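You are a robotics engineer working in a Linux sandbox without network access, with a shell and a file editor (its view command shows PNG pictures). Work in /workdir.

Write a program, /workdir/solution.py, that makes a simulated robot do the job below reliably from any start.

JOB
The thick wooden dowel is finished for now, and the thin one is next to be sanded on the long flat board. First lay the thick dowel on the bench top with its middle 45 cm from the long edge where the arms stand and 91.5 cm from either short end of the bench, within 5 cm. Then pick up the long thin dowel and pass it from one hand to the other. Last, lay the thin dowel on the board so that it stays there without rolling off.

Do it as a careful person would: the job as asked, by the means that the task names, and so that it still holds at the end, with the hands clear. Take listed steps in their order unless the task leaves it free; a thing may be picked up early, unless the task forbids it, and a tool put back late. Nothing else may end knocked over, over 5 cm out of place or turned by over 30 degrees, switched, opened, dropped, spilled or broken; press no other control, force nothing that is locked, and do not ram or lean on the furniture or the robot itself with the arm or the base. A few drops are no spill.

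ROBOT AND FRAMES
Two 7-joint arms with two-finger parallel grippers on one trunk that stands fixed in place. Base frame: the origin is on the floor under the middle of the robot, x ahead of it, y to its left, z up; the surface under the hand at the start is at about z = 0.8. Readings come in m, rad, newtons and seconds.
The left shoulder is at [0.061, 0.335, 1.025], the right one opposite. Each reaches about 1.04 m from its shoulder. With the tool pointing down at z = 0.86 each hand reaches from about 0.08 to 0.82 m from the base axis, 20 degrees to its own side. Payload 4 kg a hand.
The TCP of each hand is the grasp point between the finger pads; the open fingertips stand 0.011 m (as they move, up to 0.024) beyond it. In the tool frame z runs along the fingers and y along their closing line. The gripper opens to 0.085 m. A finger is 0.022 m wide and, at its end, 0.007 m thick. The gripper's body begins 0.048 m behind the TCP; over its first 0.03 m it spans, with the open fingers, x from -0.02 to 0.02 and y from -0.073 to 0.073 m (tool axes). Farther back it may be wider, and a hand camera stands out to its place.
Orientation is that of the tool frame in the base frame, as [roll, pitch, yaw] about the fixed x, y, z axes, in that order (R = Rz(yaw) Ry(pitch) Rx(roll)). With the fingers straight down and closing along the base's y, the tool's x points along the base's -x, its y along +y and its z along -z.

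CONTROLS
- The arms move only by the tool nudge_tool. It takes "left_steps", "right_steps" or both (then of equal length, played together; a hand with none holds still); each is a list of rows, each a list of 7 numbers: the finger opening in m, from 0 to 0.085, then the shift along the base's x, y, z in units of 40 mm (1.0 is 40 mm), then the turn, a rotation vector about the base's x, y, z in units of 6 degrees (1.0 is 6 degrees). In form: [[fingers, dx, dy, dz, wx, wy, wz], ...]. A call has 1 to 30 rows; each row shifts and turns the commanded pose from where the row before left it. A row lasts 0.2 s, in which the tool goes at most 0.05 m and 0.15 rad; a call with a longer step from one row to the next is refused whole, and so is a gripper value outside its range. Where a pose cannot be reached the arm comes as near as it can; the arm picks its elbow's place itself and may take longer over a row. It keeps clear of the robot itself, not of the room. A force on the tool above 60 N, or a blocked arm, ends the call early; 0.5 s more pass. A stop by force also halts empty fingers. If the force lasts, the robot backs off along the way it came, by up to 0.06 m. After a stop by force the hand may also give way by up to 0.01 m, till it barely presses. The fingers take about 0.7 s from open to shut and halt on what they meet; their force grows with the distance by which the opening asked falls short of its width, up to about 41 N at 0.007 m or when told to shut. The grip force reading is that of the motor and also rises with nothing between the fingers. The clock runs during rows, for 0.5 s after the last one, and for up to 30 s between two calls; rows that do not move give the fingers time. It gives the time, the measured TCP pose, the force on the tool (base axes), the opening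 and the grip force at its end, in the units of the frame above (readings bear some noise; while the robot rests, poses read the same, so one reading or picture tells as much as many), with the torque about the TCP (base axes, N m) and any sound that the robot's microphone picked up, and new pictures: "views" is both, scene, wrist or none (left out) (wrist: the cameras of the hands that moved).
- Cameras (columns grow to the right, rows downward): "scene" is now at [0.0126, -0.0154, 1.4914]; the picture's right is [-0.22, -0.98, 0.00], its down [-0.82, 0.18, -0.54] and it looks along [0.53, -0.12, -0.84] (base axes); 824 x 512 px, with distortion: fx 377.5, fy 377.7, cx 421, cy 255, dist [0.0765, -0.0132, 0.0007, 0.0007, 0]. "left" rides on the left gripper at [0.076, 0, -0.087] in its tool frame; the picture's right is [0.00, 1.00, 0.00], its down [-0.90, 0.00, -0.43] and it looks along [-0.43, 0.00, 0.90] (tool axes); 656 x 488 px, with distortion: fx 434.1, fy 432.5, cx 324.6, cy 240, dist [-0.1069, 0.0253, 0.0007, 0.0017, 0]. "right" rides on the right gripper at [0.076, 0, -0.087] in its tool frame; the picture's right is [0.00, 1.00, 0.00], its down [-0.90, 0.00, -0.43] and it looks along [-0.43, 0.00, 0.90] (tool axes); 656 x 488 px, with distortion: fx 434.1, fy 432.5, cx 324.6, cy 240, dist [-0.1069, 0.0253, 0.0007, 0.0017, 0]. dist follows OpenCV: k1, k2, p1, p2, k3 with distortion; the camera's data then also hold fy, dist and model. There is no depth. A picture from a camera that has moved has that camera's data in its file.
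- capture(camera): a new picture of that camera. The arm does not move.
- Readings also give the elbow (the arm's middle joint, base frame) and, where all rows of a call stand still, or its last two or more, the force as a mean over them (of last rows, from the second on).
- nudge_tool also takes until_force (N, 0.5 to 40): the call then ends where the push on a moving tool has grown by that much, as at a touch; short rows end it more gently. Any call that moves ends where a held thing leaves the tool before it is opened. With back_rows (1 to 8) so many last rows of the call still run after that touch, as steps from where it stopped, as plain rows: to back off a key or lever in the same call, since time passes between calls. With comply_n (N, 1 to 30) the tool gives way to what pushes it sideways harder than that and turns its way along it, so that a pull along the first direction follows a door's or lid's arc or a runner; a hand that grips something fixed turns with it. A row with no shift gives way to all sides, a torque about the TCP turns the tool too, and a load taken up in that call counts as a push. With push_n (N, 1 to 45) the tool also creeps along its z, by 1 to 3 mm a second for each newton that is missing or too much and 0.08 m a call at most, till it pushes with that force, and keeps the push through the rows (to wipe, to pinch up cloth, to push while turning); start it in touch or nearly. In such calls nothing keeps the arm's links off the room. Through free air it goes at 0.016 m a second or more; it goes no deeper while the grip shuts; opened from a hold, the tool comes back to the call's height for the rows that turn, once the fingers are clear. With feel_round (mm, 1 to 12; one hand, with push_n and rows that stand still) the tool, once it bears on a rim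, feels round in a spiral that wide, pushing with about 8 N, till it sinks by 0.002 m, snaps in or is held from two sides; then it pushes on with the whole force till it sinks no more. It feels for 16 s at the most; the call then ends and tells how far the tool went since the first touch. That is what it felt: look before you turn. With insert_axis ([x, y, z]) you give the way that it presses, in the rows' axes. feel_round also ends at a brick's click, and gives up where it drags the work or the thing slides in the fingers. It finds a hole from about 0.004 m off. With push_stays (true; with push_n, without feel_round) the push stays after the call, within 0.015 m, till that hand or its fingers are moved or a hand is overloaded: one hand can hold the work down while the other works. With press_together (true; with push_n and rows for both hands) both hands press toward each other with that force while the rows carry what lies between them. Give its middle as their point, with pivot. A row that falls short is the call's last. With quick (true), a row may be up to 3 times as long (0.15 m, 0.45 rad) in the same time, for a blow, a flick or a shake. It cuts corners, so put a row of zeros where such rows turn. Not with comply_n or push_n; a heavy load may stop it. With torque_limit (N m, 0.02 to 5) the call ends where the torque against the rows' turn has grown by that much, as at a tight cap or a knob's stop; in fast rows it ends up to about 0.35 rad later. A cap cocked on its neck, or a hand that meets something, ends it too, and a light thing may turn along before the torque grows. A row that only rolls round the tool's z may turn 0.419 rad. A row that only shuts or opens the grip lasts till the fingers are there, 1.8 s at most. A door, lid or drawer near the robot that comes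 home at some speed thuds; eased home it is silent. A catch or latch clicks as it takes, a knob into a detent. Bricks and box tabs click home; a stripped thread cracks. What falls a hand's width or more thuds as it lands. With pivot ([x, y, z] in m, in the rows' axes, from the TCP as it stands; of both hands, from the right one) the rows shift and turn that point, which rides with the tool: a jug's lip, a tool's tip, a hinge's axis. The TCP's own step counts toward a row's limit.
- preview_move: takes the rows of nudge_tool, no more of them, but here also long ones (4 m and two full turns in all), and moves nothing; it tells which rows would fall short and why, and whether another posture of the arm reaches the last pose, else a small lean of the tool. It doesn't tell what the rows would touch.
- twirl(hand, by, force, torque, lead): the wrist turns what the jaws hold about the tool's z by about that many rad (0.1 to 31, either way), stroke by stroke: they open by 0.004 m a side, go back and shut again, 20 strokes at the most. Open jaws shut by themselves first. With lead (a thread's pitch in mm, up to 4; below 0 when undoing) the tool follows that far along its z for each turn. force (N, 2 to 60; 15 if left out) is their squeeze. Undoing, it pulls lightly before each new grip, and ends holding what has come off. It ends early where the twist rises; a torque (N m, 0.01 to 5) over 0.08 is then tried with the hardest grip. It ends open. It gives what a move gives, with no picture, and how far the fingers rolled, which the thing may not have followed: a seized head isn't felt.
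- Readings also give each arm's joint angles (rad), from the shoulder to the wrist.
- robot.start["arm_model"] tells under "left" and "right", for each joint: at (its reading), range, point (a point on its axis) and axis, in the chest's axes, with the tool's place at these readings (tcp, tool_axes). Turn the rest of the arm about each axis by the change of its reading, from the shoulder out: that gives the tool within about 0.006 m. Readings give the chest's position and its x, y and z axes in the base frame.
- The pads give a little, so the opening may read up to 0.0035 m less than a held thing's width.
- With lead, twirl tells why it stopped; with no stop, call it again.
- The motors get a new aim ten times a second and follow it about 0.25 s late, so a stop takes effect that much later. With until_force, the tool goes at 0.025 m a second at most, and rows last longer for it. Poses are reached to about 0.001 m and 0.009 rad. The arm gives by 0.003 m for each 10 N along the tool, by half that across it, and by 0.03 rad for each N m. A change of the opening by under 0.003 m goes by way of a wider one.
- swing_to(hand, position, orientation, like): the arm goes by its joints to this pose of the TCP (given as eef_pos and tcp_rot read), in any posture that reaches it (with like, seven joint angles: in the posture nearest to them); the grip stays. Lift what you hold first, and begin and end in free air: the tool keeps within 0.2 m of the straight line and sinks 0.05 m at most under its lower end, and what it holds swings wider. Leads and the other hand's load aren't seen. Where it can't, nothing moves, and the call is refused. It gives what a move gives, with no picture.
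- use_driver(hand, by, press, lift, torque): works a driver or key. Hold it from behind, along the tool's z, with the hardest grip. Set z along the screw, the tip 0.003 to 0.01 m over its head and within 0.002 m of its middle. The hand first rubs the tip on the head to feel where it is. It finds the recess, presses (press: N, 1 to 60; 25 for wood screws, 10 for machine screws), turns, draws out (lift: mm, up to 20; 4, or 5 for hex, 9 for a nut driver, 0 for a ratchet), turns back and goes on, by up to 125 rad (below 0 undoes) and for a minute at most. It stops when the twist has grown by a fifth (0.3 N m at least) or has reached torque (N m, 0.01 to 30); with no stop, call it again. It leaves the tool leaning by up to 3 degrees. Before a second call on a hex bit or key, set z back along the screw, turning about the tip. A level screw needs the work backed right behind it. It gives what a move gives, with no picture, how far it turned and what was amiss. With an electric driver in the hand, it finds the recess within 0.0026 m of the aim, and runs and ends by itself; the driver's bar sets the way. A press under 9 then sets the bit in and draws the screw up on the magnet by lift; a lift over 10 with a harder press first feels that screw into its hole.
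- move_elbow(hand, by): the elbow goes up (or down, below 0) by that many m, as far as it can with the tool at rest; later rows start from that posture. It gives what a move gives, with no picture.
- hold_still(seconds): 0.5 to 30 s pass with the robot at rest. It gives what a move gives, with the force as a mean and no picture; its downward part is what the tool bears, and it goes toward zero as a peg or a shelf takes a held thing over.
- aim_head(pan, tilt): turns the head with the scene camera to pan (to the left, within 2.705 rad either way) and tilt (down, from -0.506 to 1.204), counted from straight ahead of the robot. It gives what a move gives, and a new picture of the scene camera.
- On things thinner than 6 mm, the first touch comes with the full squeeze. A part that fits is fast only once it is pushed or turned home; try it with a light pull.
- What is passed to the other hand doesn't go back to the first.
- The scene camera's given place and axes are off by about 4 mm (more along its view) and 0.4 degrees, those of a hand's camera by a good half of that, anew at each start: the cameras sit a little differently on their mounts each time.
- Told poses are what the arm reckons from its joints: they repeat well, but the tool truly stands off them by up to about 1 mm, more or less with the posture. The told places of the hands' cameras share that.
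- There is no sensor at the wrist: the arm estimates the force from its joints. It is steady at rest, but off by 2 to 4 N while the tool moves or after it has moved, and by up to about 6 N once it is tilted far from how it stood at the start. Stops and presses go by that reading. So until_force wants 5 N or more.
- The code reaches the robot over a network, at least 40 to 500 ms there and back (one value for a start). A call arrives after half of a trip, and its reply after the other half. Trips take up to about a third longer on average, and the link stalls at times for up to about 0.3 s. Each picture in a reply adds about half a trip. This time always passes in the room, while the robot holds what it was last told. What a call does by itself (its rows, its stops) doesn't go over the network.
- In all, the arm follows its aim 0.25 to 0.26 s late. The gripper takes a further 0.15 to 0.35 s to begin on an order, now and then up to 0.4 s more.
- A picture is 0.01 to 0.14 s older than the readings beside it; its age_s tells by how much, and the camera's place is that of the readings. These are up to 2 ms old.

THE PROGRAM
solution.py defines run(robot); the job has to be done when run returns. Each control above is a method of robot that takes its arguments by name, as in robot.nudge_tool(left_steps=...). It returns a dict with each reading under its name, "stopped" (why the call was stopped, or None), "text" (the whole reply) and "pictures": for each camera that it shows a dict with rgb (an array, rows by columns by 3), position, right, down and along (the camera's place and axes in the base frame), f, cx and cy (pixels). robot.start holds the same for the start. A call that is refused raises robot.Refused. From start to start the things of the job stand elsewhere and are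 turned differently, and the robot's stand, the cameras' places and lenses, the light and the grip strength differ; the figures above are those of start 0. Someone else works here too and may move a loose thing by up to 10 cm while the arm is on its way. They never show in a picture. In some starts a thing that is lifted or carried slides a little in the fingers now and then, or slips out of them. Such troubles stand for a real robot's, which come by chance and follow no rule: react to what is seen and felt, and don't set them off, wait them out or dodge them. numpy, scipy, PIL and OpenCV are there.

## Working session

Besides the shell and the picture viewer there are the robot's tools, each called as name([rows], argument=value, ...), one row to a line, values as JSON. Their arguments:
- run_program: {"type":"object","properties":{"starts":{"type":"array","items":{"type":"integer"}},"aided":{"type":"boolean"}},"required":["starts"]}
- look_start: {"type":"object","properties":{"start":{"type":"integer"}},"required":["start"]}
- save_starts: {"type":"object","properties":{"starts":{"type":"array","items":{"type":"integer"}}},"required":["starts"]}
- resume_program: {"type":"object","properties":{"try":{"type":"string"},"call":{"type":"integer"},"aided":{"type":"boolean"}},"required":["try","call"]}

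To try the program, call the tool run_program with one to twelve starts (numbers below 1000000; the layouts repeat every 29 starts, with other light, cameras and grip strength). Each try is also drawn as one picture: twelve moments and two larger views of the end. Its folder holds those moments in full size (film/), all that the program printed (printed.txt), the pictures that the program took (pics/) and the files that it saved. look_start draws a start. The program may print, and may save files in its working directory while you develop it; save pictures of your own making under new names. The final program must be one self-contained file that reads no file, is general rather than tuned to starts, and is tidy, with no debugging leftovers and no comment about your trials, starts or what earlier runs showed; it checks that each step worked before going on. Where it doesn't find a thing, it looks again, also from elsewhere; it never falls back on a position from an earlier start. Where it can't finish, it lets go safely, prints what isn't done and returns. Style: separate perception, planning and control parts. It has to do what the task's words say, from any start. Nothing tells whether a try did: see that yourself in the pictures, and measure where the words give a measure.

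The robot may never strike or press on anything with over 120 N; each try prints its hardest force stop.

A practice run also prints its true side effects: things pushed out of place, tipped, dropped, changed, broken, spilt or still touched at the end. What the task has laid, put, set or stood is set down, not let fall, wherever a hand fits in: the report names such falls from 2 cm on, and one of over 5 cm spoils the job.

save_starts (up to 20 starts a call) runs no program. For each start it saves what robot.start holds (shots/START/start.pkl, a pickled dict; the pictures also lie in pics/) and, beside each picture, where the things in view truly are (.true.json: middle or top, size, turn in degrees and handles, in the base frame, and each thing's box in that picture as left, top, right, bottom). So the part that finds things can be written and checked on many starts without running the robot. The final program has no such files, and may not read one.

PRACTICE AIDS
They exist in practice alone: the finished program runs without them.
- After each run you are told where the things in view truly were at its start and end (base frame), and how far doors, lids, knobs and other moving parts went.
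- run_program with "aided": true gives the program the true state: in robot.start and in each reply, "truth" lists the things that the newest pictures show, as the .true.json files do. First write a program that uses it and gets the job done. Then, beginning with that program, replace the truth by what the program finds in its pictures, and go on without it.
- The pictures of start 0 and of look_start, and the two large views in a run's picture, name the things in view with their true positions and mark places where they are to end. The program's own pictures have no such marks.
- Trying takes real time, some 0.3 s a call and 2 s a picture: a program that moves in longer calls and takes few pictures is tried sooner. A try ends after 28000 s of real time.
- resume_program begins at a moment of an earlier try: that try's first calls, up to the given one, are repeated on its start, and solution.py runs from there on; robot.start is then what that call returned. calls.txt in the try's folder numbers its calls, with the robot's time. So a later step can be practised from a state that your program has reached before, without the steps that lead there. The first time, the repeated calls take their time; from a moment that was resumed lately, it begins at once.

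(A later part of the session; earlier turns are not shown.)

run_program(starts=[1,2,4,5,6,7,8,9,12,13,25,26], aided=true)

```text
start 1: the program ran to its end; ended at 87 s after 37 calls; force stops 0; side effects: none; picture: runs/005_start1/film.png
truly, at the start (base frame, m): thick four-spot dowel middle [0.316, 0.078, 0.854], turned 92.0 degrees; bench top top [0.54, 0.045, 0.8], turned 90.0 degrees; thin dowel middle [0.51, -0.082, 0.808], turned -91.0 degrees; backer board top top [0.331, -0.032, 0.838], turned 93.0 degrees; backer board middle [0.331, -0.032, 0.819], turned 93.0 degrees; pencil middle [0.465, 0.5, 0.804], turned 114.0 degrees; drill speed switch middle [0.407, -0.572, 1.028], slid to 0.0 (shut 0.0, open 0.014); cordless drill middle [0.399, -0.558, 0.936], turned -62.0 degrees; coarse sanding block middle [0.57, 0.59, 0.816], turned 102.0 degrees
truly, at the end (base frame, m): thick four-spot dowel middle [0.701, 0.046, 0.816], turned 91.0 degrees; bench top top [0.54, 0.045, 0.8], turned 90.0 degrees; thin dowel middle [0.329, -0.002, 0.846], turned -87.0 degrees; backer board top top [0.331, -0.032, 0.838], turned 93.0 degrees; drill speed switch middle [0.407, -0.572, 1.028], slid to 0.0 (shut 0.0, open 0.014); cordless drill middle [0.399, -0.558, 0.936], turned -62.0 degrees; backer board middle [0.331, -0.032, 0.819], turned 93.0 degrees; pencil middle [0.465, 0.5, 0.804], turned 114.0 degrees; drill chuck middle [0.456, -0.665, 0.996], turned to 0.0 degrees (shut 0.0, open 360.0); battery pack middle [0.398, -0.556, 0.823], turned -62.0 degrees
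truly, parts that move: drill speed switch slides from 0 (shut) to 14 (open) mm: 0 at the start, 0 to 0 on the way, 0 at the end; drill chuck turns from 0 (shut) to 360 (open) degrees: 0 at the start, 0 to 0 on the way, 0 at the end

start 2: the program ran to its end; ended at 98 s after 37 calls; force stops 0; side effects: none; picture: runs/005_start2/film.png
truly, at the start (base frame, m): thick four-spot dowel middle [0.216, 0.028, 0.854], turned 92.0 degrees; bench top top [0.44, -0.005, 0.8], turned 90.0 degrees; thin dowel middle [0.423, -0.195, 0.808], turned -86.0 degrees; backer board top top [0.231, -0.082, 0.838], turned 93.0 degrees; drill speed switch middle [0.307, -0.622, 1.028], slid to 0.0 (shut 0.0, open 0.014); cordless drill middle [0.299, -0.608, 0.936], turned -62.0 degrees; pencil middle [0.365, 0.45, 0.804], turned 114.0 degrees; backer board middle [0.231, -0.082, 0.819], turned 93.0 degrees; spare bar clamp middle [0.613, -0.688, 0.811], turned -80.0 degrees; spare bar clamp release lever middle [0.546, -0.624, 0.81], turned to -0.0 degrees (shut 0.0, open 22.0); battery pack middle [0.298, -0.606, 0.823], turned -62.0 degrees; coarse sanding block middle [0.47, 0.54, 0.816], turned 102.0 degrees; drill chuck middle [0.356, -0.715, 0.996], turned to 0.0 degrees (shut 0.0, open 360.0)
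truly, at the end (base frame, m): thick four-spot dowel middle [0.602, -0.004, 0.816], turned 90.0 degrees; bench top top [0.44, -0.005, 0.8], turned 90.0 degrees; thin dowel middle [0.23, -0.053, 0.846], turned -87.0 degrees; backer board top top [0.231, -0.082, 0.838], turned 93.0 degrees; drill speed switch middle [0.307, -0.622, 1.028], slid to 0.0 (shut 0.0, open 0.014); pencil middle [0.365, 0.45, 0.804], turned 114.0 degrees; cordless drill middle [0.299, -0.608, 0.936], turned -62.0 degrees; backer board middle [0.231, -0.082, 0.819], turned 93.0 degrees; coarse sanding block middle [0.47, 0.54, 0.816], turned 102.0 degrees
truly, parts that move: drill speed switch slides from 0 (shut) to 14 (open) mm: 0 at the start, 0 to 0 on the way, 0 at the end; spare bar clamp release lever turns from 0 (shut) to 22 (open) degrees: -0 at the start, -0 to -0 on the way, -0 at the end; drill chuck turns from 0 (shut) to 360 (open) degrees: 0 at the start, 0 to 0 on the way, 0 at the end; spare bar clamp trigger turns from 0 (shut) to 24 (open) degrees: -0 at the start, -0 to -0 on the way, -0 at the end; spare bar clamp sliding jaw slides from 0 (shut) to 155 (open) mm: 35 at the start, 35 to 35 on the way, 35 at the end

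start 4: the program ran to its end; ended at 97 s after 37 calls; force stops 0; side effects: none; picture: runs/005_start4/film.png
truly, at the start (base frame, m): thick four-spot dowel middle [0.266, 0.078, 0.854], turned 92.0 degrees; bench top top [0.49, 0.045, 0.8], turned 90.0 degrees; thin dowel middle [0.489, -0.179, 0.808], turned -91.0 degrees; backer board top top [0.281, -0.032, 0.838], turned 93.0 degrees; cordless drill middle [0.349, -0.558, 0.936], turned -62.0 degrees; drill speed switch middle [0.357, -0.572, 1.028], slid to 0.0 (shut 0.0, open 0.014); backer board middle [0.281, -0.032, 0.819], turned 93.0 degrees; battery pack middle [0.348, -0.556, 0.823], turned -62.0 degrees; spare bar clamp release lever middle [0.596, -0.574, 0.81], turned to -0.0 degrees (shut 0.0, open 22.0); spare bar clamp middle [0.663, -0.638, 0.811], turned -80.0 degrees; spare bar clamp trigger middle [0.569, -0.609, 0.811], turned to -0.0 degrees (shut 0.0, open 24.0); drill chuck middle [0.406, -0.665, 0.996], turned to 0.0 degrees (shut 0.0, open 360.0); spare bar clamp sliding jaw middle [0.616, -0.621, 0.811], slid to 0.035 (shut 0.0, open 0.155); pencil middle [0.415, 0.5, 0.804], turned 114.0 degrees
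truly, at the end (base frame, m): thick four-spot dowel middle [0.65, 0.045, 0.816], turned 90.0 degrees; bench top top [0.49, 0.045, 0.8], turned 90.0 degrees; thin dowel middle [0.279, -0.001, 0.846], turned -87.0 degrees; backer board top top [0.281, -0.032, 0.838], turned 93.0 degrees; drill speed switch middle [0.357, -0.572, 1.028], slid to 0.0 (shut 0.0, open 0.014); cordless drill middle [0.349, -0.558, 0.936], turned -62.0 degrees; pencil middle [0.415, 0.5, 0.804], turned 114.0 degrees; backer board middle [0.281, -0.032, 0.819], turned 93.0 degrees; battery pack middle [0.348, -0.556, 0.823], turned -62.0 degrees
truly, parts that move: drill speed switch slides from 0 (shut) to 14 (open) mm: 0 at the start, 0 to 0 on the way, 0 at the end; spare bar clamp release lever turns from 0 (shut) to 22 (open) degrees: -0 at the start, -0 to -0 on the way, -0 at the end; spare bar clamp trigger turns from 0 (shut) to 24 (open) degrees: -0 at the start, -0 to -0 on the way, -0 at the end; drill chuck turns from 0 (shut) to 360 (open) degrees: 0 at the start, 0 to 0 on the way, 0 at the end; spare bar clamp sliding jaw slides from 0 (shut) to 155 (open) mm: 35 at the start, 35 to 35 on the way, 35 at the end

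start 5: the program ran to its end; ended at 86 s after 37 calls; force stops 0; side effects: none; picture: runs/005_start5/film.png
truly, at the start (base frame, m): thick four-spot dowel middle [0.266, 0.078, 0.854], turned 92.0 degrees; bench top top [0.49, 0.045, 0.8], turned 90.0 degrees; thin dowel middle [0.484, -0.11, 0.808], turned -97.0 degrees; backer board top top [0.281, -0.032, 0.838], turned 93.0 degrees; pencil middle [0.415, 0.5, 0.804], turned 114.0 degrees; backer board middle [0.281, -0.032, 0.819], turned 93.0 degrees; cordless drill middle [0.349, -0.558, 0.936], turned -62.0 degrees; drill speed switch middle [0.357, -0.572, 1.028], slid to 0.0 (shut 0.0, open 0.014); battery pack middle [0.348, -0.556, 0.823], turned -62.0 degrees; coarse sanding block middle [0.52, 0.59, 0.816], turned 102.0 degrees; spare bar clamp middle [0.663, -0.638, 0.811], turned -80.0 degrees; spare bar clamp release lever middle [0.596, -0.574, 0.81], turned to -0.0 degrees (shut 0.0, open 22.0); spare bar clamp trigger middle [0.569, -0.609, 0.811], turned to -0.0 degrees (shut 0.0, open 24.0); drill chuck middle [0.406, -0.665, 0.996], turned to 0.0 degrees (shut 0.0, open 360.0)
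truly, at the end (base frame, m): thick four-spot dowel middle [0.65, 0.045, 0.816], turned 90.0 degrees; bench top top [0.49, 0.045, 0.8], turned 90.0 degrees; thin dowel middle [0.28, -0.002, 0.846], turned -87.0 degrees; backer board top top [0.281, -0.032, 0.838], turned 93.0 degrees; drill speed switch middle [0.357, -0.572, 1.028], slid to 0.0 (shut 0.0, open 0.014); cordless drill middle [0.349, -0.558, 0.936], turned -62.0 degrees; pencil middle [0.415, 0.5, 0.804], turned 114.0 degrees; drill chuck middle [0.406, -0.665, 0.996], turned to 0.0 degrees (shut 0.0, open 360.0); backer board middle [0.281, -0.032, 0.819], turned 93.0 degrees; battery pack middle [0.348, -0.556, 0.823], turned -62.0 degrees
truly, parts that move: drill speed switch slides from 0 (shut) to 14 (open) mm: 0 at the start, 0 to 0 on the way, 0 at the end; spare bar clamp release lever turns from 0 (shut) to 22 (open) degrees: -0 at the start, -0 to -0 on the way, -0 at the end; spare bar clamp trigger turns from 0 (shut) to 24 (open) degrees: -0 at the start, -0 to -0 on the way, -0 at the end; drill chuck turns from 0 (shut) to 360 (open) degrees: 0 at the start, 0 to 0 on the way, 0 at the end

start 6: the program ran to its end; ended at 102 s after 37 calls; force stops 0; side effects: none; picture: runs/005_start6/film.png
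truly, at the start (base frame, m): thick four-spot dowel middle [0.316, 0.128, 0.854], turned 92.0 degrees; bench top top [0.54, 0.095, 0.8], turned 90.0 degrees; thin dowel middle [0.541, -0.004, 0.808], turned 92.0 degrees; backer board top top [0.331, 0.018, 0.838], turned 93.0 degrees; backer board middle [0.331, 0.018, 0.819], turned 93.0 degrees; cordless drill middle [0.399, -0.508, 0.936], turned -62.0 degrees; drill speed switch middle [0.407, -0.522, 1.028], slid to 0.0 (shut 0.0, open 0.014); pencil middle [0.465, 0.55, 0.804], turned 114.0 degrees; battery pack middle [0.398, -0.506, 0.823], turned -62.0 degrees; spare bar clamp middle [0.713, -0.588, 0.811], turned -80.0 degrees; spare bar clamp release lever middle [0.646, -0.524, 0.81], turned to -0.0 degrees (shut 0.0, open 22.0)
truly, at the end (base frame, m): thick four-spot dowel middle [0.7, 0.095, 0.816], turned 90.0 degrees; bench top top [0.54, 0.095, 0.8], turned 90.0 degrees; thin dowel middle [0.33, 0.047, 0.846], turned 93.0 degrees; backer board top top [0.331, 0.018, 0.838], turned 93.0 degrees; drill speed switch middle [0.407, -0.522, 1.028], slid to 0.0 (shut 0.0, open 0.014); cordless drill middle [0.399, -0.508, 0.936], turned -62.0 degrees; drill chuck middle [0.456, -0.615, 0.996], turned to 0.0 degrees (shut 0.0, open 360.0); battery pack middle [0.398, -0.506, 0.823], turned -62.0 degrees; backer board middle [0.331, 0.018, 0.819], turned 93.0 degrees; pencil middle [0.465, 0.55, 0.804], turned 114.0 degrees
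truly, parts that move: drill speed switch slides from 0 (shut) to 14 (open) mm: 0 at the start, 0 to 0 on the way, 0 at the end; spare bar clamp release lever turns from 0 (shut) to 22 (open) degrees: -0 at the start, -0 to -0 on the way, -0 at the end; drill chuck turns from 0 (shut) to 360 (open) degrees: 0 at the start, 0 to 0 on the way, 0 at the end

start 7: the program ran to its end; ended at 104 s after 46 calls; force stops 0; side effects: none; picture: runs/005_start7/film.png
truly, at the start (base frame, m): thick four-spot dowel middle [0.216, 0.128, 0.854], turned 92.0 degrees; bench top top [0.44, 0.095, 0.8], turned 90.0 degrees; thin dowel middle [0.456, -0.116, 0.808], turned -95.0 degrees; backer board top top [0.231, 0.018, 0.838], turned 93.0 degrees; pencil middle [0.365, 0.55, 0.804], turned 114.0 degrees; coarse sanding block middle [0.47, 0.64, 0.816], turned 102.0 degrees; backer board middle [0.231, 0.018, 0.819], turned 93.0 degrees; spare bar clamp middle [0.613, -0.588, 0.811], turned -80.0 degrees; fine sanding block middle [0.6, 0.68, 0.816], turned 82.0 degrees; cordless drill middle [0.299, -0.508, 0.936], turned -62.0 degrees; spare bar clamp release lever middle [0.546, -0.524, 0.81], turned to -0.0 degrees (shut 0.0, open 22.0); spare bar clamp trigger middle [0.519, -0.559, 0.811], turned to -0.0 degrees (shut 0.0, open 24.0); battery pack middle [0.298, -0.506, 0.823], turned -62.0 degrees; spare bar clamp sliding jaw middle [0.566, -0.571, 0.811], slid to 0.035 (shut 0.0, open 0.155)
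truly, at the end (base frame, m): thick four-spot dowel middle [0.601, 0.095, 0.816], turned 90.0 degrees; bench top top [0.44, 0.095, 0.8], turned 90.0 degrees; thin dowel middle [0.229, 0.047, 0.846], turned -87.0 degrees; backer board top top [0.231, 0.018, 0.838], turned 93.0 degrees; backer board middle [0.231, 0.018, 0.819], turned 93.0 degrees; cordless drill middle [0.292, -0.521, 0.936], turned -54.0 degrees; drill speed switch middle [0.302, -0.534, 1.028], slid to 0.0 (shut 0.0, open 0.014); pencil middle [0.365, 0.55, 0.804], turned 114.0 degrees
truly, parts that move: spare bar clamp release lever turns from 0 (shut) to 22 (open) degrees: -0 at the start, -0 to -0 on the way, -0 at the end; spare bar clamp trigger turns from 0 (shut) to 24 (open) degrees: -0 at the start, -0 to -0 on the way, -0 at the end; spare bar clamp sliding jaw slides from 0 (shut) to 155 (open) mm: 35 at the start, 35 to 35 on the way, 35 at the end; drill speed switch slides from 0 (shut) to 14 (open) mm: 0 at the start, 0 to 0 on the way, 0 at the end; drill chuck turns from 0 (shut) to 360 (open) degrees: 0 at the start, 0 to 0 on the way, 0 at the end

start 8: the program ran to its end; ended at 92 s after 37 calls; force stops 0; side effects: none; picture: runs/005_start8/film.png
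truly, at the start (base frame, m): thick four-spot dowel middle [0.316, 0.028, 0.854], turned 92.0 degrees; bench top top [0.54, -0.005, 0.8], turned 90.0 degrees; thin dowel middle [0.527, -0.163, 0.808], turned 95.0 degrees; backer board top top [0.331, -0.082, 0.838], turned 93.0 degrees; backer board middle [0.331, -0.082, 0.819], turned 93.0 degrees; pencil middle [0.465, 0.45, 0.804], turned 114.0 degrees; drill speed switch middle [0.407, -0.622, 1.028], slid to 0.0 (shut 0.0, open 0.014); cordless drill middle [0.399, -0.608, 0.936], turned -62.0 degrees
truly, at the end (base frame, m): thick four-spot dowel middle [0.7, -0.005, 0.816], turned 90.0 degrees; bench top top [0.54, -0.005, 0.8], turned 90.0 degrees; thin dowel middle [0.329, -0.052, 0.846], turned 93.0 degrees; backer board top top [0.331, -0.082, 0.838], turned 93.0 degrees; drill speed switch middle [0.407, -0.622, 1.028], slid to 0.0 (shut 0.0, open 0.014); backer board middle [0.331, -0.082, 0.819], turned 93.0 degrees; pencil middle [0.465, 0.45, 0.804], turned 114.0 degrees; cordless drill middle [0.399, -0.608, 0.936], turned -62.0 degrees; tape measure middle [0.34, 0.57, 0.833], turned 110.0 degrees
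truly, parts that move: drill speed switch slides from 0 (shut) to 14 (open) mm: 0 at the start, 0 to 0 on the way, 0 at the end; spare bar clamp release lever turns from 0 (shut) to 22 (open) degrees: -0 at the start, -0 to -0 on the way, -0 at the end; spare bar clamp trigger turns from 0 (shut) to 24 (open) degrees: -0 at the start, -0 to -0 on the way, -0 at the end

start 9: the program ran to its end; ended at 108 s after 37 calls; force stops 0; side effects: none; picture: runs/005_start9/film.png
truly, at the start (base frame, m): thick four-spot dowel middle [0.316, 0.078, 0.854], turned 92.0 degrees; bench top top [0.54, 0.045, 0.8], turned 90.0 degrees; thin dowel middle [0.578, -0.074, 0.808], turned 96.0 degrees; backer board top top [0.331, -0.032, 0.838], turned 93.0 degrees; backer board middle [0.331, -0.032, 0.819], turned 93.0 degrees; pencil middle [0.465, 0.5, 0.804], turned 114.0 degrees; coarse sanding block middle [0.57, 0.59, 0.816], turned 102.0 degrees; tape measure middle [0.34, 0.62, 0.833], turned 110.0 degrees; cordless drill middle [0.399, -0.558, 0.936], turned -62.0 degrees; drill speed switch middle [0.407, -0.572, 1.028], slid to 0.0 (shut 0.0, open 0.014)
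truly, at the end (base frame, m): thick four-spot dowel middle [0.701, 0.045, 0.816], turned 90.0 degrees; bench top top [0.54, 0.045, 0.8], turned 90.0 degrees; thin dowel middle [0.33, -0.002, 0.846], turned 93.0 degrees; backer board top top [0.331, -0.032, 0.838], turned 93.0 degrees; drill speed switch middle [0.407, -0.572, 1.028], slid to 0.0 (shut 0.0, open 0.014); cordless drill middle [0.399, -0.558, 0.936], turned -62.0 degrees; pencil middle [0.465, 0.5, 0.804], turned 114.0 degrees; backer board middle [0.331, -0.032, 0.819], turned 93.0 degrees; drill chuck middle [0.456, -0.665, 0.996], turned to 0.0 degrees (shut 0.0, open 360.0); battery pack middle [0.398, -0.556, 0.823], turned -62.0 degrees
truly, parts that move: drill speed switch slides from 0 (shut) to 14 (open) mm: 0 at the start, 0 to 0 on the way, 0 at the end; drill chuck turns from 0 (shut) to 360 (open) degrees: 0 at the start, 0 to 0 on the way, 0 at the end; spare bar clamp release lever turns from 0 (shut) to 22 (open) degrees: -0 at the start, -0 to -0 on the way, -0 at the end

start 12: the program ran to its end; ended at 98 s after 37 calls; force stops 0; side effects: none; picture: runs/005_start12/film.png
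truly, at the start (base frame, m): thick four-spot dowel middle [0.216, 0.078, 0.854], turned 92.0 degrees; bench top top [0.44, 0.045, 0.8], turned 90.0 degrees; thin dowel middle [0.438, -0.219, 0.808], turned -89.0 degrees; backer board top top [0.231, -0.032, 0.838], turned 93.0 degrees; spare bar clamp middle [0.613, -0.638, 0.811], turned -80.0 degrees; spare bar clamp release lever middle [0.546, -0.574, 0.81], turned to -0.0 degrees (shut 0.0, open 22.0); cordless drill middle [0.299, -0.558, 0.936], turned -62.0 degrees; drill speed switch middle [0.307, -0.572, 1.028], slid to 0.0 (shut 0.0, open 0.014); spare bar clamp trigger middle [0.519, -0.609, 0.811], turned to -0.0 degrees (shut 0.0, open 24.0); spare bar clamp sliding jaw middle [0.566, -0.621, 0.811], slid to 0.035 (shut 0.0, open 0.155); battery pack middle [0.298, -0.556, 0.823], turned -62.0 degrees; drill chuck middle [0.356, -0.665, 0.996], turned to 0.0 degrees (shut 0.0, open 360.0); backer board middle [0.231, -0.032, 0.819], turned 93.0 degrees
truly, at the end (base frame, m): thick four-spot dowel middle [0.6, 0.044, 0.816], turned 90.0 degrees; bench top top [0.44, 0.045, 0.8], turned 90.0 degrees; thin dowel middle [0.23, -0.003, 0.846], turned -87.0 degrees; backer board top top [0.231, -0.032, 0.838], turned 93.0 degrees; drill speed switch middle [0.307, -0.572, 1.028], slid to 0.0 (shut 0.0, open 0.014); cordless drill middle [0.299, -0.558, 0.936], turned -62.0 degrees; pencil middle [0.365, 0.5, 0.804], turned 114.0 degrees; drill chuck middle [0.356, -0.665, 0.996], turned to 0.0 degrees (shut 0.0, open 360.0); backer board middle [0.231, -0.032, 0.819], turned 93.0 degrees
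truly, parts that move: spare bar clamp release lever turns from 0 (shut) to 22 (open) degrees: -0 at the start, -0 to -0 on the way, -0 at the end; drill speed switch slides from 0 (shut) to 14 (open) mm: 0 at the start, 0 to 0 on the way, 0 at the end; spare bar clamp trigger turns from 0 (shut) to 24 (open) degrees: -0 at the start, -0 to -0 on the way, -0 at the end; spare bar clamp sliding jaw slides from 0 (shut) to 155 (open) mm: 35 at the start, 35 to 35 on the way, 35 at the end; drill chuck turns from 0 (shut) to 360 (open) degrees: 0 at the start, 0 to 0 on the way, 0 at the end

start 13: the program ran to its end; ended at 110 s after 37 calls; force stops 0; side effects: none; picture: runs/005_start13/film.png
truly, at the start (base frame, m): thick four-spot dowel middle [0.266, 0.028, 0.854], turned 92.0 degrees; bench top top [0.49, -0.005, 0.8], turned 90.0 degrees; thin dowel middle [0.495, -0.237, 0.808], turned -89.0 degrees; backer board top top [0.281, -0.082, 0.838], turned 93.0 degrees; backer board middle [0.281, -0.082, 0.819], turned 93.0 degrees; cordless drill middle [0.349, -0.608, 0.936], turned -62.0 degrees; drill speed switch middle [0.357, -0.622, 1.028], slid to 0.0 (shut 0.0, open 0.014); battery pack middle [0.348, -0.606, 0.823], turned -62.0 degrees; spare bar clamp release lever middle [0.596, -0.624, 0.81], turned to -0.0 degrees (shut 0.0, open 22.0); spare bar clamp middle [0.663, -0.688, 0.811], turned -80.0 degrees; drill chuck middle [0.406, -0.715, 0.996], turned to 0.0 degrees (shut 0.0, open 360.0); spare bar clamp trigger middle [0.569, -0.659, 0.811], turned to -0.0 degrees (shut 0.0, open 24.0)
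truly, at the end (base frame, m): thick four-spot dowel middle [0.65, -0.005, 0.816], turned 90.0 degrees; bench top top [0.49, -0.005, 0.8], turned 90.0 degrees; thin dowel middle [0.279, -0.053, 0.846], turned -87.0 degrees; backer board top top [0.281, -0.082, 0.838], turned 93.0 degrees; drill speed switch middle [0.357, -0.622, 1.028], slid to 0.0 (shut 0.0, open 0.014); pencil middle [0.415, 0.45, 0.804], turned 114.0 degrees; cordless drill middle [0.349, -0.608, 0.936], turned -62.0 degrees; backer board middle [0.281, -0.082, 0.819], turned 93.0 degrees; coarse sanding block middle [0.52, 0.54, 0.816], turned 102.0 degrees
truly, parts that move: drill speed switch slides from 0 (shut) to 14 (open) mm: 0 at the start, 0 to 0 on the way, 0 at the end; spare bar clamp release lever turns from 0 (shut) to 22 (open) degrees: -0 at the start, -0 to -0 on the way, -0 at the end; drill chuck turns from 0 (shut) to 360 (open) degrees: 0 at the start, 0 to 0 on the way, 0 at the end; spare bar clamp trigger turns from 0 (shut) to 24 (open) degrees: -0 at the start, -0 to -0 on the way, -0 at the end; spare bar clamp sliding jaw slides from 0 (shut) to 155 (open) mm: 35 at the start, 35 to 35 on the way, 35 at the end

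start 25: the program ran to its end; ended at 93 s after 37 calls; force stops 0; side effects: none; picture: runs/005_start25/film.png
truly, at the start (base frame, m): thick four-spot dowel middle [0.316, 0.028, 0.854], turned 92.0 degrees; bench top top [0.54, -0.005, 0.8], turned 90.0 degrees; thin dowel middle [0.59, -0.155, 0.808], turned -95.0 degrees; backer board top top [0.331, -0.082, 0.838], turned 93.0 degrees; backer board middle [0.331, -0.082, 0.819], turned 93.0 degrees; drill speed switch middle [0.407, -0.622, 1.028], slid to 0.0 (shut 0.0, open 0.014); cordless drill middle [0.399, -0.608, 0.936], turned -62.0 degrees; pencil middle [0.465, 0.45, 0.804], turned 114.0 degrees; battery pack middle [0.398, -0.606, 0.823], turned -62.0 degrees; coarse sanding block middle [0.57, 0.54, 0.816], turned 102.0 degrees
truly, at the end (base frame, m): thick four-spot dowel middle [0.7, -0.004, 0.816], turned 90.0 degrees; bench top top [0.54, -0.005, 0.8], turned 90.0 degrees; thin dowel middle [0.329, -0.053, 0.846], turned -87.0 degrees; backer board top top [0.331, -0.082, 0.838], turned 93.0 degrees; drill speed switch middle [0.407, -0.622, 1.028], slid to 0.0 (shut 0.0, open 0.014); cordless drill middle [0.399, -0.608, 0.936], turned -62.0 degrees; backer board middle [0.331, -0.082, 0.819], turned 93.0 degrees; pencil middle [0.465, 0.45, 0.804], turned 114.0 degrees; tape measure middle [0.34, 0.57, 0.833], turned 110.0 degrees
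truly, parts that move: drill speed switch slides from 0 (shut) to 14 (open) mm: 0 at the start, 0 to 0 on the way, 0 at the end; spare bar clamp release lever turns from 0 (shut) to 22 (open) degrees: -0 at the start, -0 to -0 on the way, -0 at the end; spare bar clamp trigger turns from 0 (shut) to 24 (open) degrees: -0 at the start, -0 to -0 on the way, -0 at the end

start 26: the program ran to its end; ended at 104 s after 37 calls; force stops 0; side effects: none; picture: runs/005_start26/film.png
truly, at the start (base frame, m): thick four-spot dowel middle [0.316, 0.028, 0.854], turned 92.0 degrees; bench top top [0.54, -0.005, 0.8], turned 90.0 degrees; thin dowel middle [0.57, -0.226, 0.808], turned 86.0 degrees; backer board top top [0.331, -0.082, 0.838], turned 93.0 degrees; cordless drill middle [0.399, -0.608, 0.936], turned -62.0 degrees; backer board middle [0.331, -0.082, 0.819], turned 93.0 degrees; drill speed switch middle [0.407, -0.622, 1.028], slid to 0.0 (shut 0.0, open 0.014); wood chip middle [0.385, -0.108, 0.801], turned 100.0 degrees; battery pack middle [0.398, -0.606, 0.823], turned -62.0 degrees; spare bar clamp release lever middle [0.646, -0.624, 0.81], turned to -0.0 degrees (shut 0.0, open 22.0); spare bar clamp middle [0.713, -0.688, 0.811], turned -80.0 degrees; spare bar clamp trigger middle [0.619, -0.659, 0.811], turned to -0.0 degrees (shut 0.0, open 24.0); drill chuck middle [0.456, -0.715, 0.996], turned to 0.0 degrees (shut 0.0, open 360.0); spare bar clamp sliding jaw middle [0.666, -0.671, 0.811], slid to 0.035 (shut 0.0, open 0.155); pencil middle [0.465, 0.45, 0.804], turned 114.0 degrees
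truly, at the end (base frame, m): thick four-spot dowel middle [0.7, -0.004, 0.816], turned 90.0 degrees; bench top top [0.54, -0.005, 0.8], turned 90.0 degrees; thin dowel middle [0.33, -0.052, 0.846], turned 93.0 degrees; backer board top top [0.331, -0.082, 0.838], turned 93.0 degrees; drill speed switch middle [0.407, -0.622, 1.028], slid to 0.0 (shut 0.0, open 0.014); backer board middle [0.331, -0.082, 0.819], turned 93.0 degrees; cordless drill middle [0.399, -0.608, 0.936], turned -62.0 degrees; pencil middle [0.465, 0.45, 0.804], turned 114.0 degrees; tape measure middle [0.34, 0.57, 0.833], turned 110.0 degrees
truly, parts that move: drill speed switch slides from 0 (shut) to 14 (open) mm: 0 at the start, 0 to 0 on the way, 0 at the end; spare bar clamp release lever turns from 0 (shut) to 22 (open) degrees: -0 at the start, -0 to -0 on the way, -0 at the end; spare bar clamp trigger turns from 0 (shut) to 24 (open) degrees: -0 at the start, -0 to -0 on the way, -0 at the end; drill chuck turns from 0 (shut) to 360 (open) degrees: 0 at the start, 0 to 0 on the way, 0 at the end; spare bar clamp sliding jaw slides from 0 (shut) to 155 (open) mm: 35 at the start, 35 to 35 on the way, 35 at the end
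```

```bash
cd /workdir; ls runs/005_start7; grep '>>' runs/005_start7/trace.txt | cut -c1-150 | sed 's/four-spot dowel//; s/stopped in.*//'; for i in 1 2 4 5 6 8 9 12 13 25 26; do echo == $i; grep -E '>> (lifted|carried|meet|alone|low)' runs/005_start$i/trace.txt | sed -E 's/.*>> ([a-z]+) .*\] ([0-9]+) ([0-9]+) in hand (\[.*\]) w.*/\1 t\3 \4/' | tr -s ' ' | tr '\n' ' '; echo; done
```

```text
calls.txt
film
film.png
log.jsonl
pics
printed.txt
solution.py
trace.txt
   >> hover thick  [0.216 0.128 0.854] 92 0 in hand [-0.0031 -0.0736  0.1347] w 0.0852 None []
   >> hover thick  [0.216 0.128 0.854] 92 0 in hand [-3.000e-04 -1.000e-04  1.219e-01] w 0.0852 None []
   >> down thick  [0.216 0.128 0.854] 92 0 in hand [-0.0005  0.0002  0.0117] w 0.0852 None []
   >> closed thick  [0.216 0.128 0.854] 92 0 in hand [-0.0005  0.0002  0.0119] w 0.0316 None []
   >> lifted thick  [0.216 0.127 0.894] 92 0 in hand [-0.0007  0.0008  0.0117] w 0.0316 None []
   >> carried thick  [0.602 0.095 0.894] 90 0 in hand [-0.0011  0.0007  0.0117] w 0.0316 None []
   >> low thick  [0.6   0.095 0.828] 90 0 in hand [-0.0008  0.0006  0.0112] w 0.0316 None []
   >> touch thick  [0.601 0.095 0.816] 90 0 in hand [-0.0008  0.0011  0.0115] w 0.0316 
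   >> loose thick  [0.601 0.095 0.816] 90 0 in hand [-0.0009  0.001   0.0115] w 0.038 None []
   >> open thick  [0.601 0.095 0.816] 90 0 in hand [-0.0008  0.001   0.0115] w 0.0572 None []
   >> up thick  [0.601 0.095 0.816] 90 0 in hand [0.0003 0.0006 0.1218] w 0.0572 None []
   >> hover thin dowel [ 0.456 -0.116  0.808] 85 0 in hand [-0.0601  0.0003  0.127 ] w 0.0605 None []
   >> down thin dowel [ 0.456 -0.116  0.808] 85 0 in hand [-0.0591  0.0024  0.0632] w 0.0601 
   >> closed thin dowel [ 0.456 -0.116  0.808] 85 0 in hand [-0.0585  0.003   0.063 ] w 0.0 None []
   >> lifted thin dowel [ 0.456 -0.116  0.808] 85 0 in hand [-0.0601  0.0027  0.1321] w 0.0 None []
   >> hover thin dowel [ 0.456 -0.116  0.808] 85 0 in hand [-0.0604  0.      0.1269] w 0.0605 None []
   >> down thin dowel [ 0.456 -0.116  0.808] 85 0 in hand [-0.0585  0.0028  0.0622] w 0.0605 
   >> closed thin dowel [ 0.456 -0.116  0.808] 85 0 in hand [-0.0587  0.0028  0.0613] w 0.0 None []
   >> lifted thin dowel [ 0.456 -0.116  0.808] 85 0 in hand [-0.0597  0.0039  0.1316] w 0.0 None []
   >> hover thin dowel [ 0.456 -0.116  0.808] 85 0 in hand [-0.0602  0.0004  0.127 ] w 0.0605 None []
   >> down thin dowel [ 0.456 -0.116  0.808] 85 0 in hand [-0.059  -0.0004  0.0186] w 0.0605 None []
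   >> closed thin dowel [ 0.456 -0.116  0.808] 85 0 in hand [-0.059  -0.0007  0.0187] w 0.0156 None []
   >> lifted thin dowel [ 0.455 -0.116  0.878] 85 0 in hand [-0.0591  0.      0.0186] w 0.0156 None []
   >> meet thin dowel [ 0.431 -0.001  0.878] 90 0 in hand [-0.059  -0.0008  0.0184] w 0.0156 None []
   >> take thin dowel [ 0.431 -0.001  0.878] 90 0 in hand [-0.0593 -0.0006  0.0183] w 0.0156 None []
   >> both thin dowel [ 0.431 -0.001  0.878] 90 1 in hand [-0.066   0.0003  0.0158] w 0.0156 None []
   >> given thin dowel [ 0.431 -0.001  0.877] 90 1 in hand [-0.0661  0.0001  0.0164] w 0.0156 None []
   >> alone thin dowel [ 0.431 -0.001  0.877] 90 1 in hand [-0.0661  0.0001  0.0165] w 0.0156 None []
   >> carried thin dowel [0.23  0.048 0.876] 93 1 in hand [-0.0664  0.0003  0.0175] w 0.0156 None []
   >> low thin dowel [0.23  0.048 0.856] 93 1 in hand [-0.0666  0.0005  0.018 ] w 0.0156 None []
   >> touch thin dowel [0.229 0.047 0.846] 93 0 in hand [-0.0668 -0.0003  0.0166] w 0.0156 
   >> loose thin dowel [0.229 0.047 0.846] 93 0 in hand [-0.0669 -0.0003  0.016 ] w 0.0216 None []
   >> open thin dowel [0.229 0.047 0.846] 93 0 in hand [-0.0669 -0.0003  0.016 ] w 0.0408 None []
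   >> up thin dowel [0.229 0.047 0.846] 93 0 in hand [-0.0677 -0.0009  0.1258] w 0.0408 None []
   >> end thin dowel [0.229 0.047 0.846] 93 0 in hand [-0.2223 -0.189   0.3055] w 0.0408 None []
   >> end thick  [0.601 0.095 0.816] 90 0 in hand [-0.174   0.1831  0.3329] w 0.0408 None []
   >> end thin dowel [0.229 0.047 0.846] 93 0 in hand [-0.2229 -0.1887  0.305 ] w 0.0408 None []
   >> end thick  [0.601 0.095 0.816] 90 0 in hand [-0.1746  0.1834  0.3325] w 0.0408 None []
== 1
lifted t0 [-0.0001 -0.0004 0.0113] carried t0 [ 0.0004 -0.0004 0.0116] low t0 [ 0.0005 -0.0003 0.012 ] lifted t0 [-0.0599 0.0003 0.0177] meet t1 [-0.0596 -0.0001 0.0182] alone t1 [-0.0648 -0.0003 0.0167] carried t0 [-0.0646 0.0001 0.0168] low t1 [-0.0645 -0.0002 0.0167] 
== 2
lifted t1 [-0.0002 0.0003 0.0128] carried t1 [0.0007 0.0001 0.0119] low t1 [ 0.0005 -0.0001 0.012 ] lifted t0 [-0.0602 0.0008 0.0181] meet t1 [-0.06 0.0002 0.0171] alone t1 [-0.0657 0.0006 0.0164] carried t1 [-0.0656 0.0002 0.0161] low t1 [-0.0662 -0. 0.0161] 
== 4
lifted t0 [-0.0003 0.0003 0.011 ] carried t0 [-0.0007 -0.0006 0.0111] low t1 [-0.0004 -0.0002 0.0113] lifted t0 [-0.0599 0.0004 0.0183] meet t0 [-0.0602 0. 0.0184] alone t0 [-0.0673 -0.0008 0.0165] carried t0 [-0.0669 -0.0004 0.0164] low t0 [-0.0666 -0.0008 0.0166] 
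== 5
lifted t0 [-0.0001 -0.0002 0.0119] carried t0 [-0.0005 0.0006 0.0112] low t0 [-0. 0.0006 0.0118] lifted t0 [-0.0606 -0. 0.0187] meet t0 [-0.0597 -0.0003 0.0187] alone t0 [-0.0642 -0.0001 0.0158] carried t1 [-0.0641 -0.0004 0.0159] low t0 [-0.0641 0.0006 0.016 ] 
== 6
lifted t0 [-0.0009 0.0003 0.0121] carried t0 [-0.0002 0.0005 0.0113] low t0 [-0.0001 0.0005 0.0125] lifted t0 [-0.061 -0.0003 0.0181] meet t0 [-0.062 -0.0008 0.0178] alone t0 [-0.0634 0.0002 0.0172] carried t0 [-0.0638 0.0005 0.0168] low t0 [-0.0643 0.0001 0.0175] 
== 8
lifted t0 [-0.0003 -0.0002 0.012 ] carried t1 [-0.0007 0.0003 0.0126] low t0 [-0.0007 0. 0.0124] lifted t0 [-0.0604 -0.0005 0.0191] meet t0 [-0.0608 0.0003 0.0185] alone t1 [-0.0643 -0.0005 0.0173] carried t0 [-0.0639 -0.0005 0.0172] low t0 [-0.0644 0. 0.0169] 
== 9
lifted t0 [-0. -0.0003 0.0124] carried t1 [0.0004 0.0003 0.0128] low t0 [-0.0004 0.0005 0.0125] lifted t0 [-0.0603 -0.0008 0.018 ] meet t0 [-0.0609 -0.0005 0.0184] alone t0 [-0.0648 -0.0003 0.0167] carried t0 [-0.0646 0.0004 0.0164] low t0 [-0.0645 0.0003 0.0165] 
== 12
lifted t0 [-0.0001 -0.0001 0.0127] carried t0 [ 0.0001 -0.0006 0.0122] low t0 [0.0002 0.0001 0.0127] lifted t0 [-0.0605 0.0007 0.0184] meet t1 [-0.0599 0.0006 0.0186] alone t1 [-0.0654 0.0003 0.0156] carried t1 [-0.0654 0.0002 0.0157] low t1 [-0.066 -0.0004 0.0161] 
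== 13
lifted t0 [0. 0.0004 0.012 ] carried t0 [0.0006 0.0002 0.0126] low t0 [ 0.0006 -0.0003 0.0123] lifted t0 [-0.0606 -0. 0.0174] meet t1 [-0.0604 0. 0.0178] alone t1 [-0.0645 -0.0001 0.0161] carried t4 [-0.0648 0.0003 0.0228] low t1 [-0.0653 0.0002 0.0198] 
== 25
lifted t0 [-0.0007 -0.0001 0.0118] carried t0 [-0.0005 0.0002 0.012 ] low t0 [-0.0007 0.0005 0.0119] lifted t0 [-0.0617 0.0006 0.0178] meet t0 [-0.0612 0.0004 0.0188] alone t1 [-0.0643 -0.0001 0.0168] carried t1 [-0.0641 0.0005 0.0167] low t0 [-0.0641 -0.0001 0.0167] 
== 26
lifted t0 [-0.0007 -0.0006 0.0119] carried t0 [-0. -0.0003 0.0123] low t0 [-0.0007 -0. 0.0125] lifted t0 [-0.0603 0.0003 0.0169] meet t0 [-0.0602 -0.0005 0.0176] alone t0 [-0.0649 0.0001 0.0145] carried t0 [-0.0654 -0.0005 0.0149] low t0 [-0.0649 -0.0005 0.015 ] 
```

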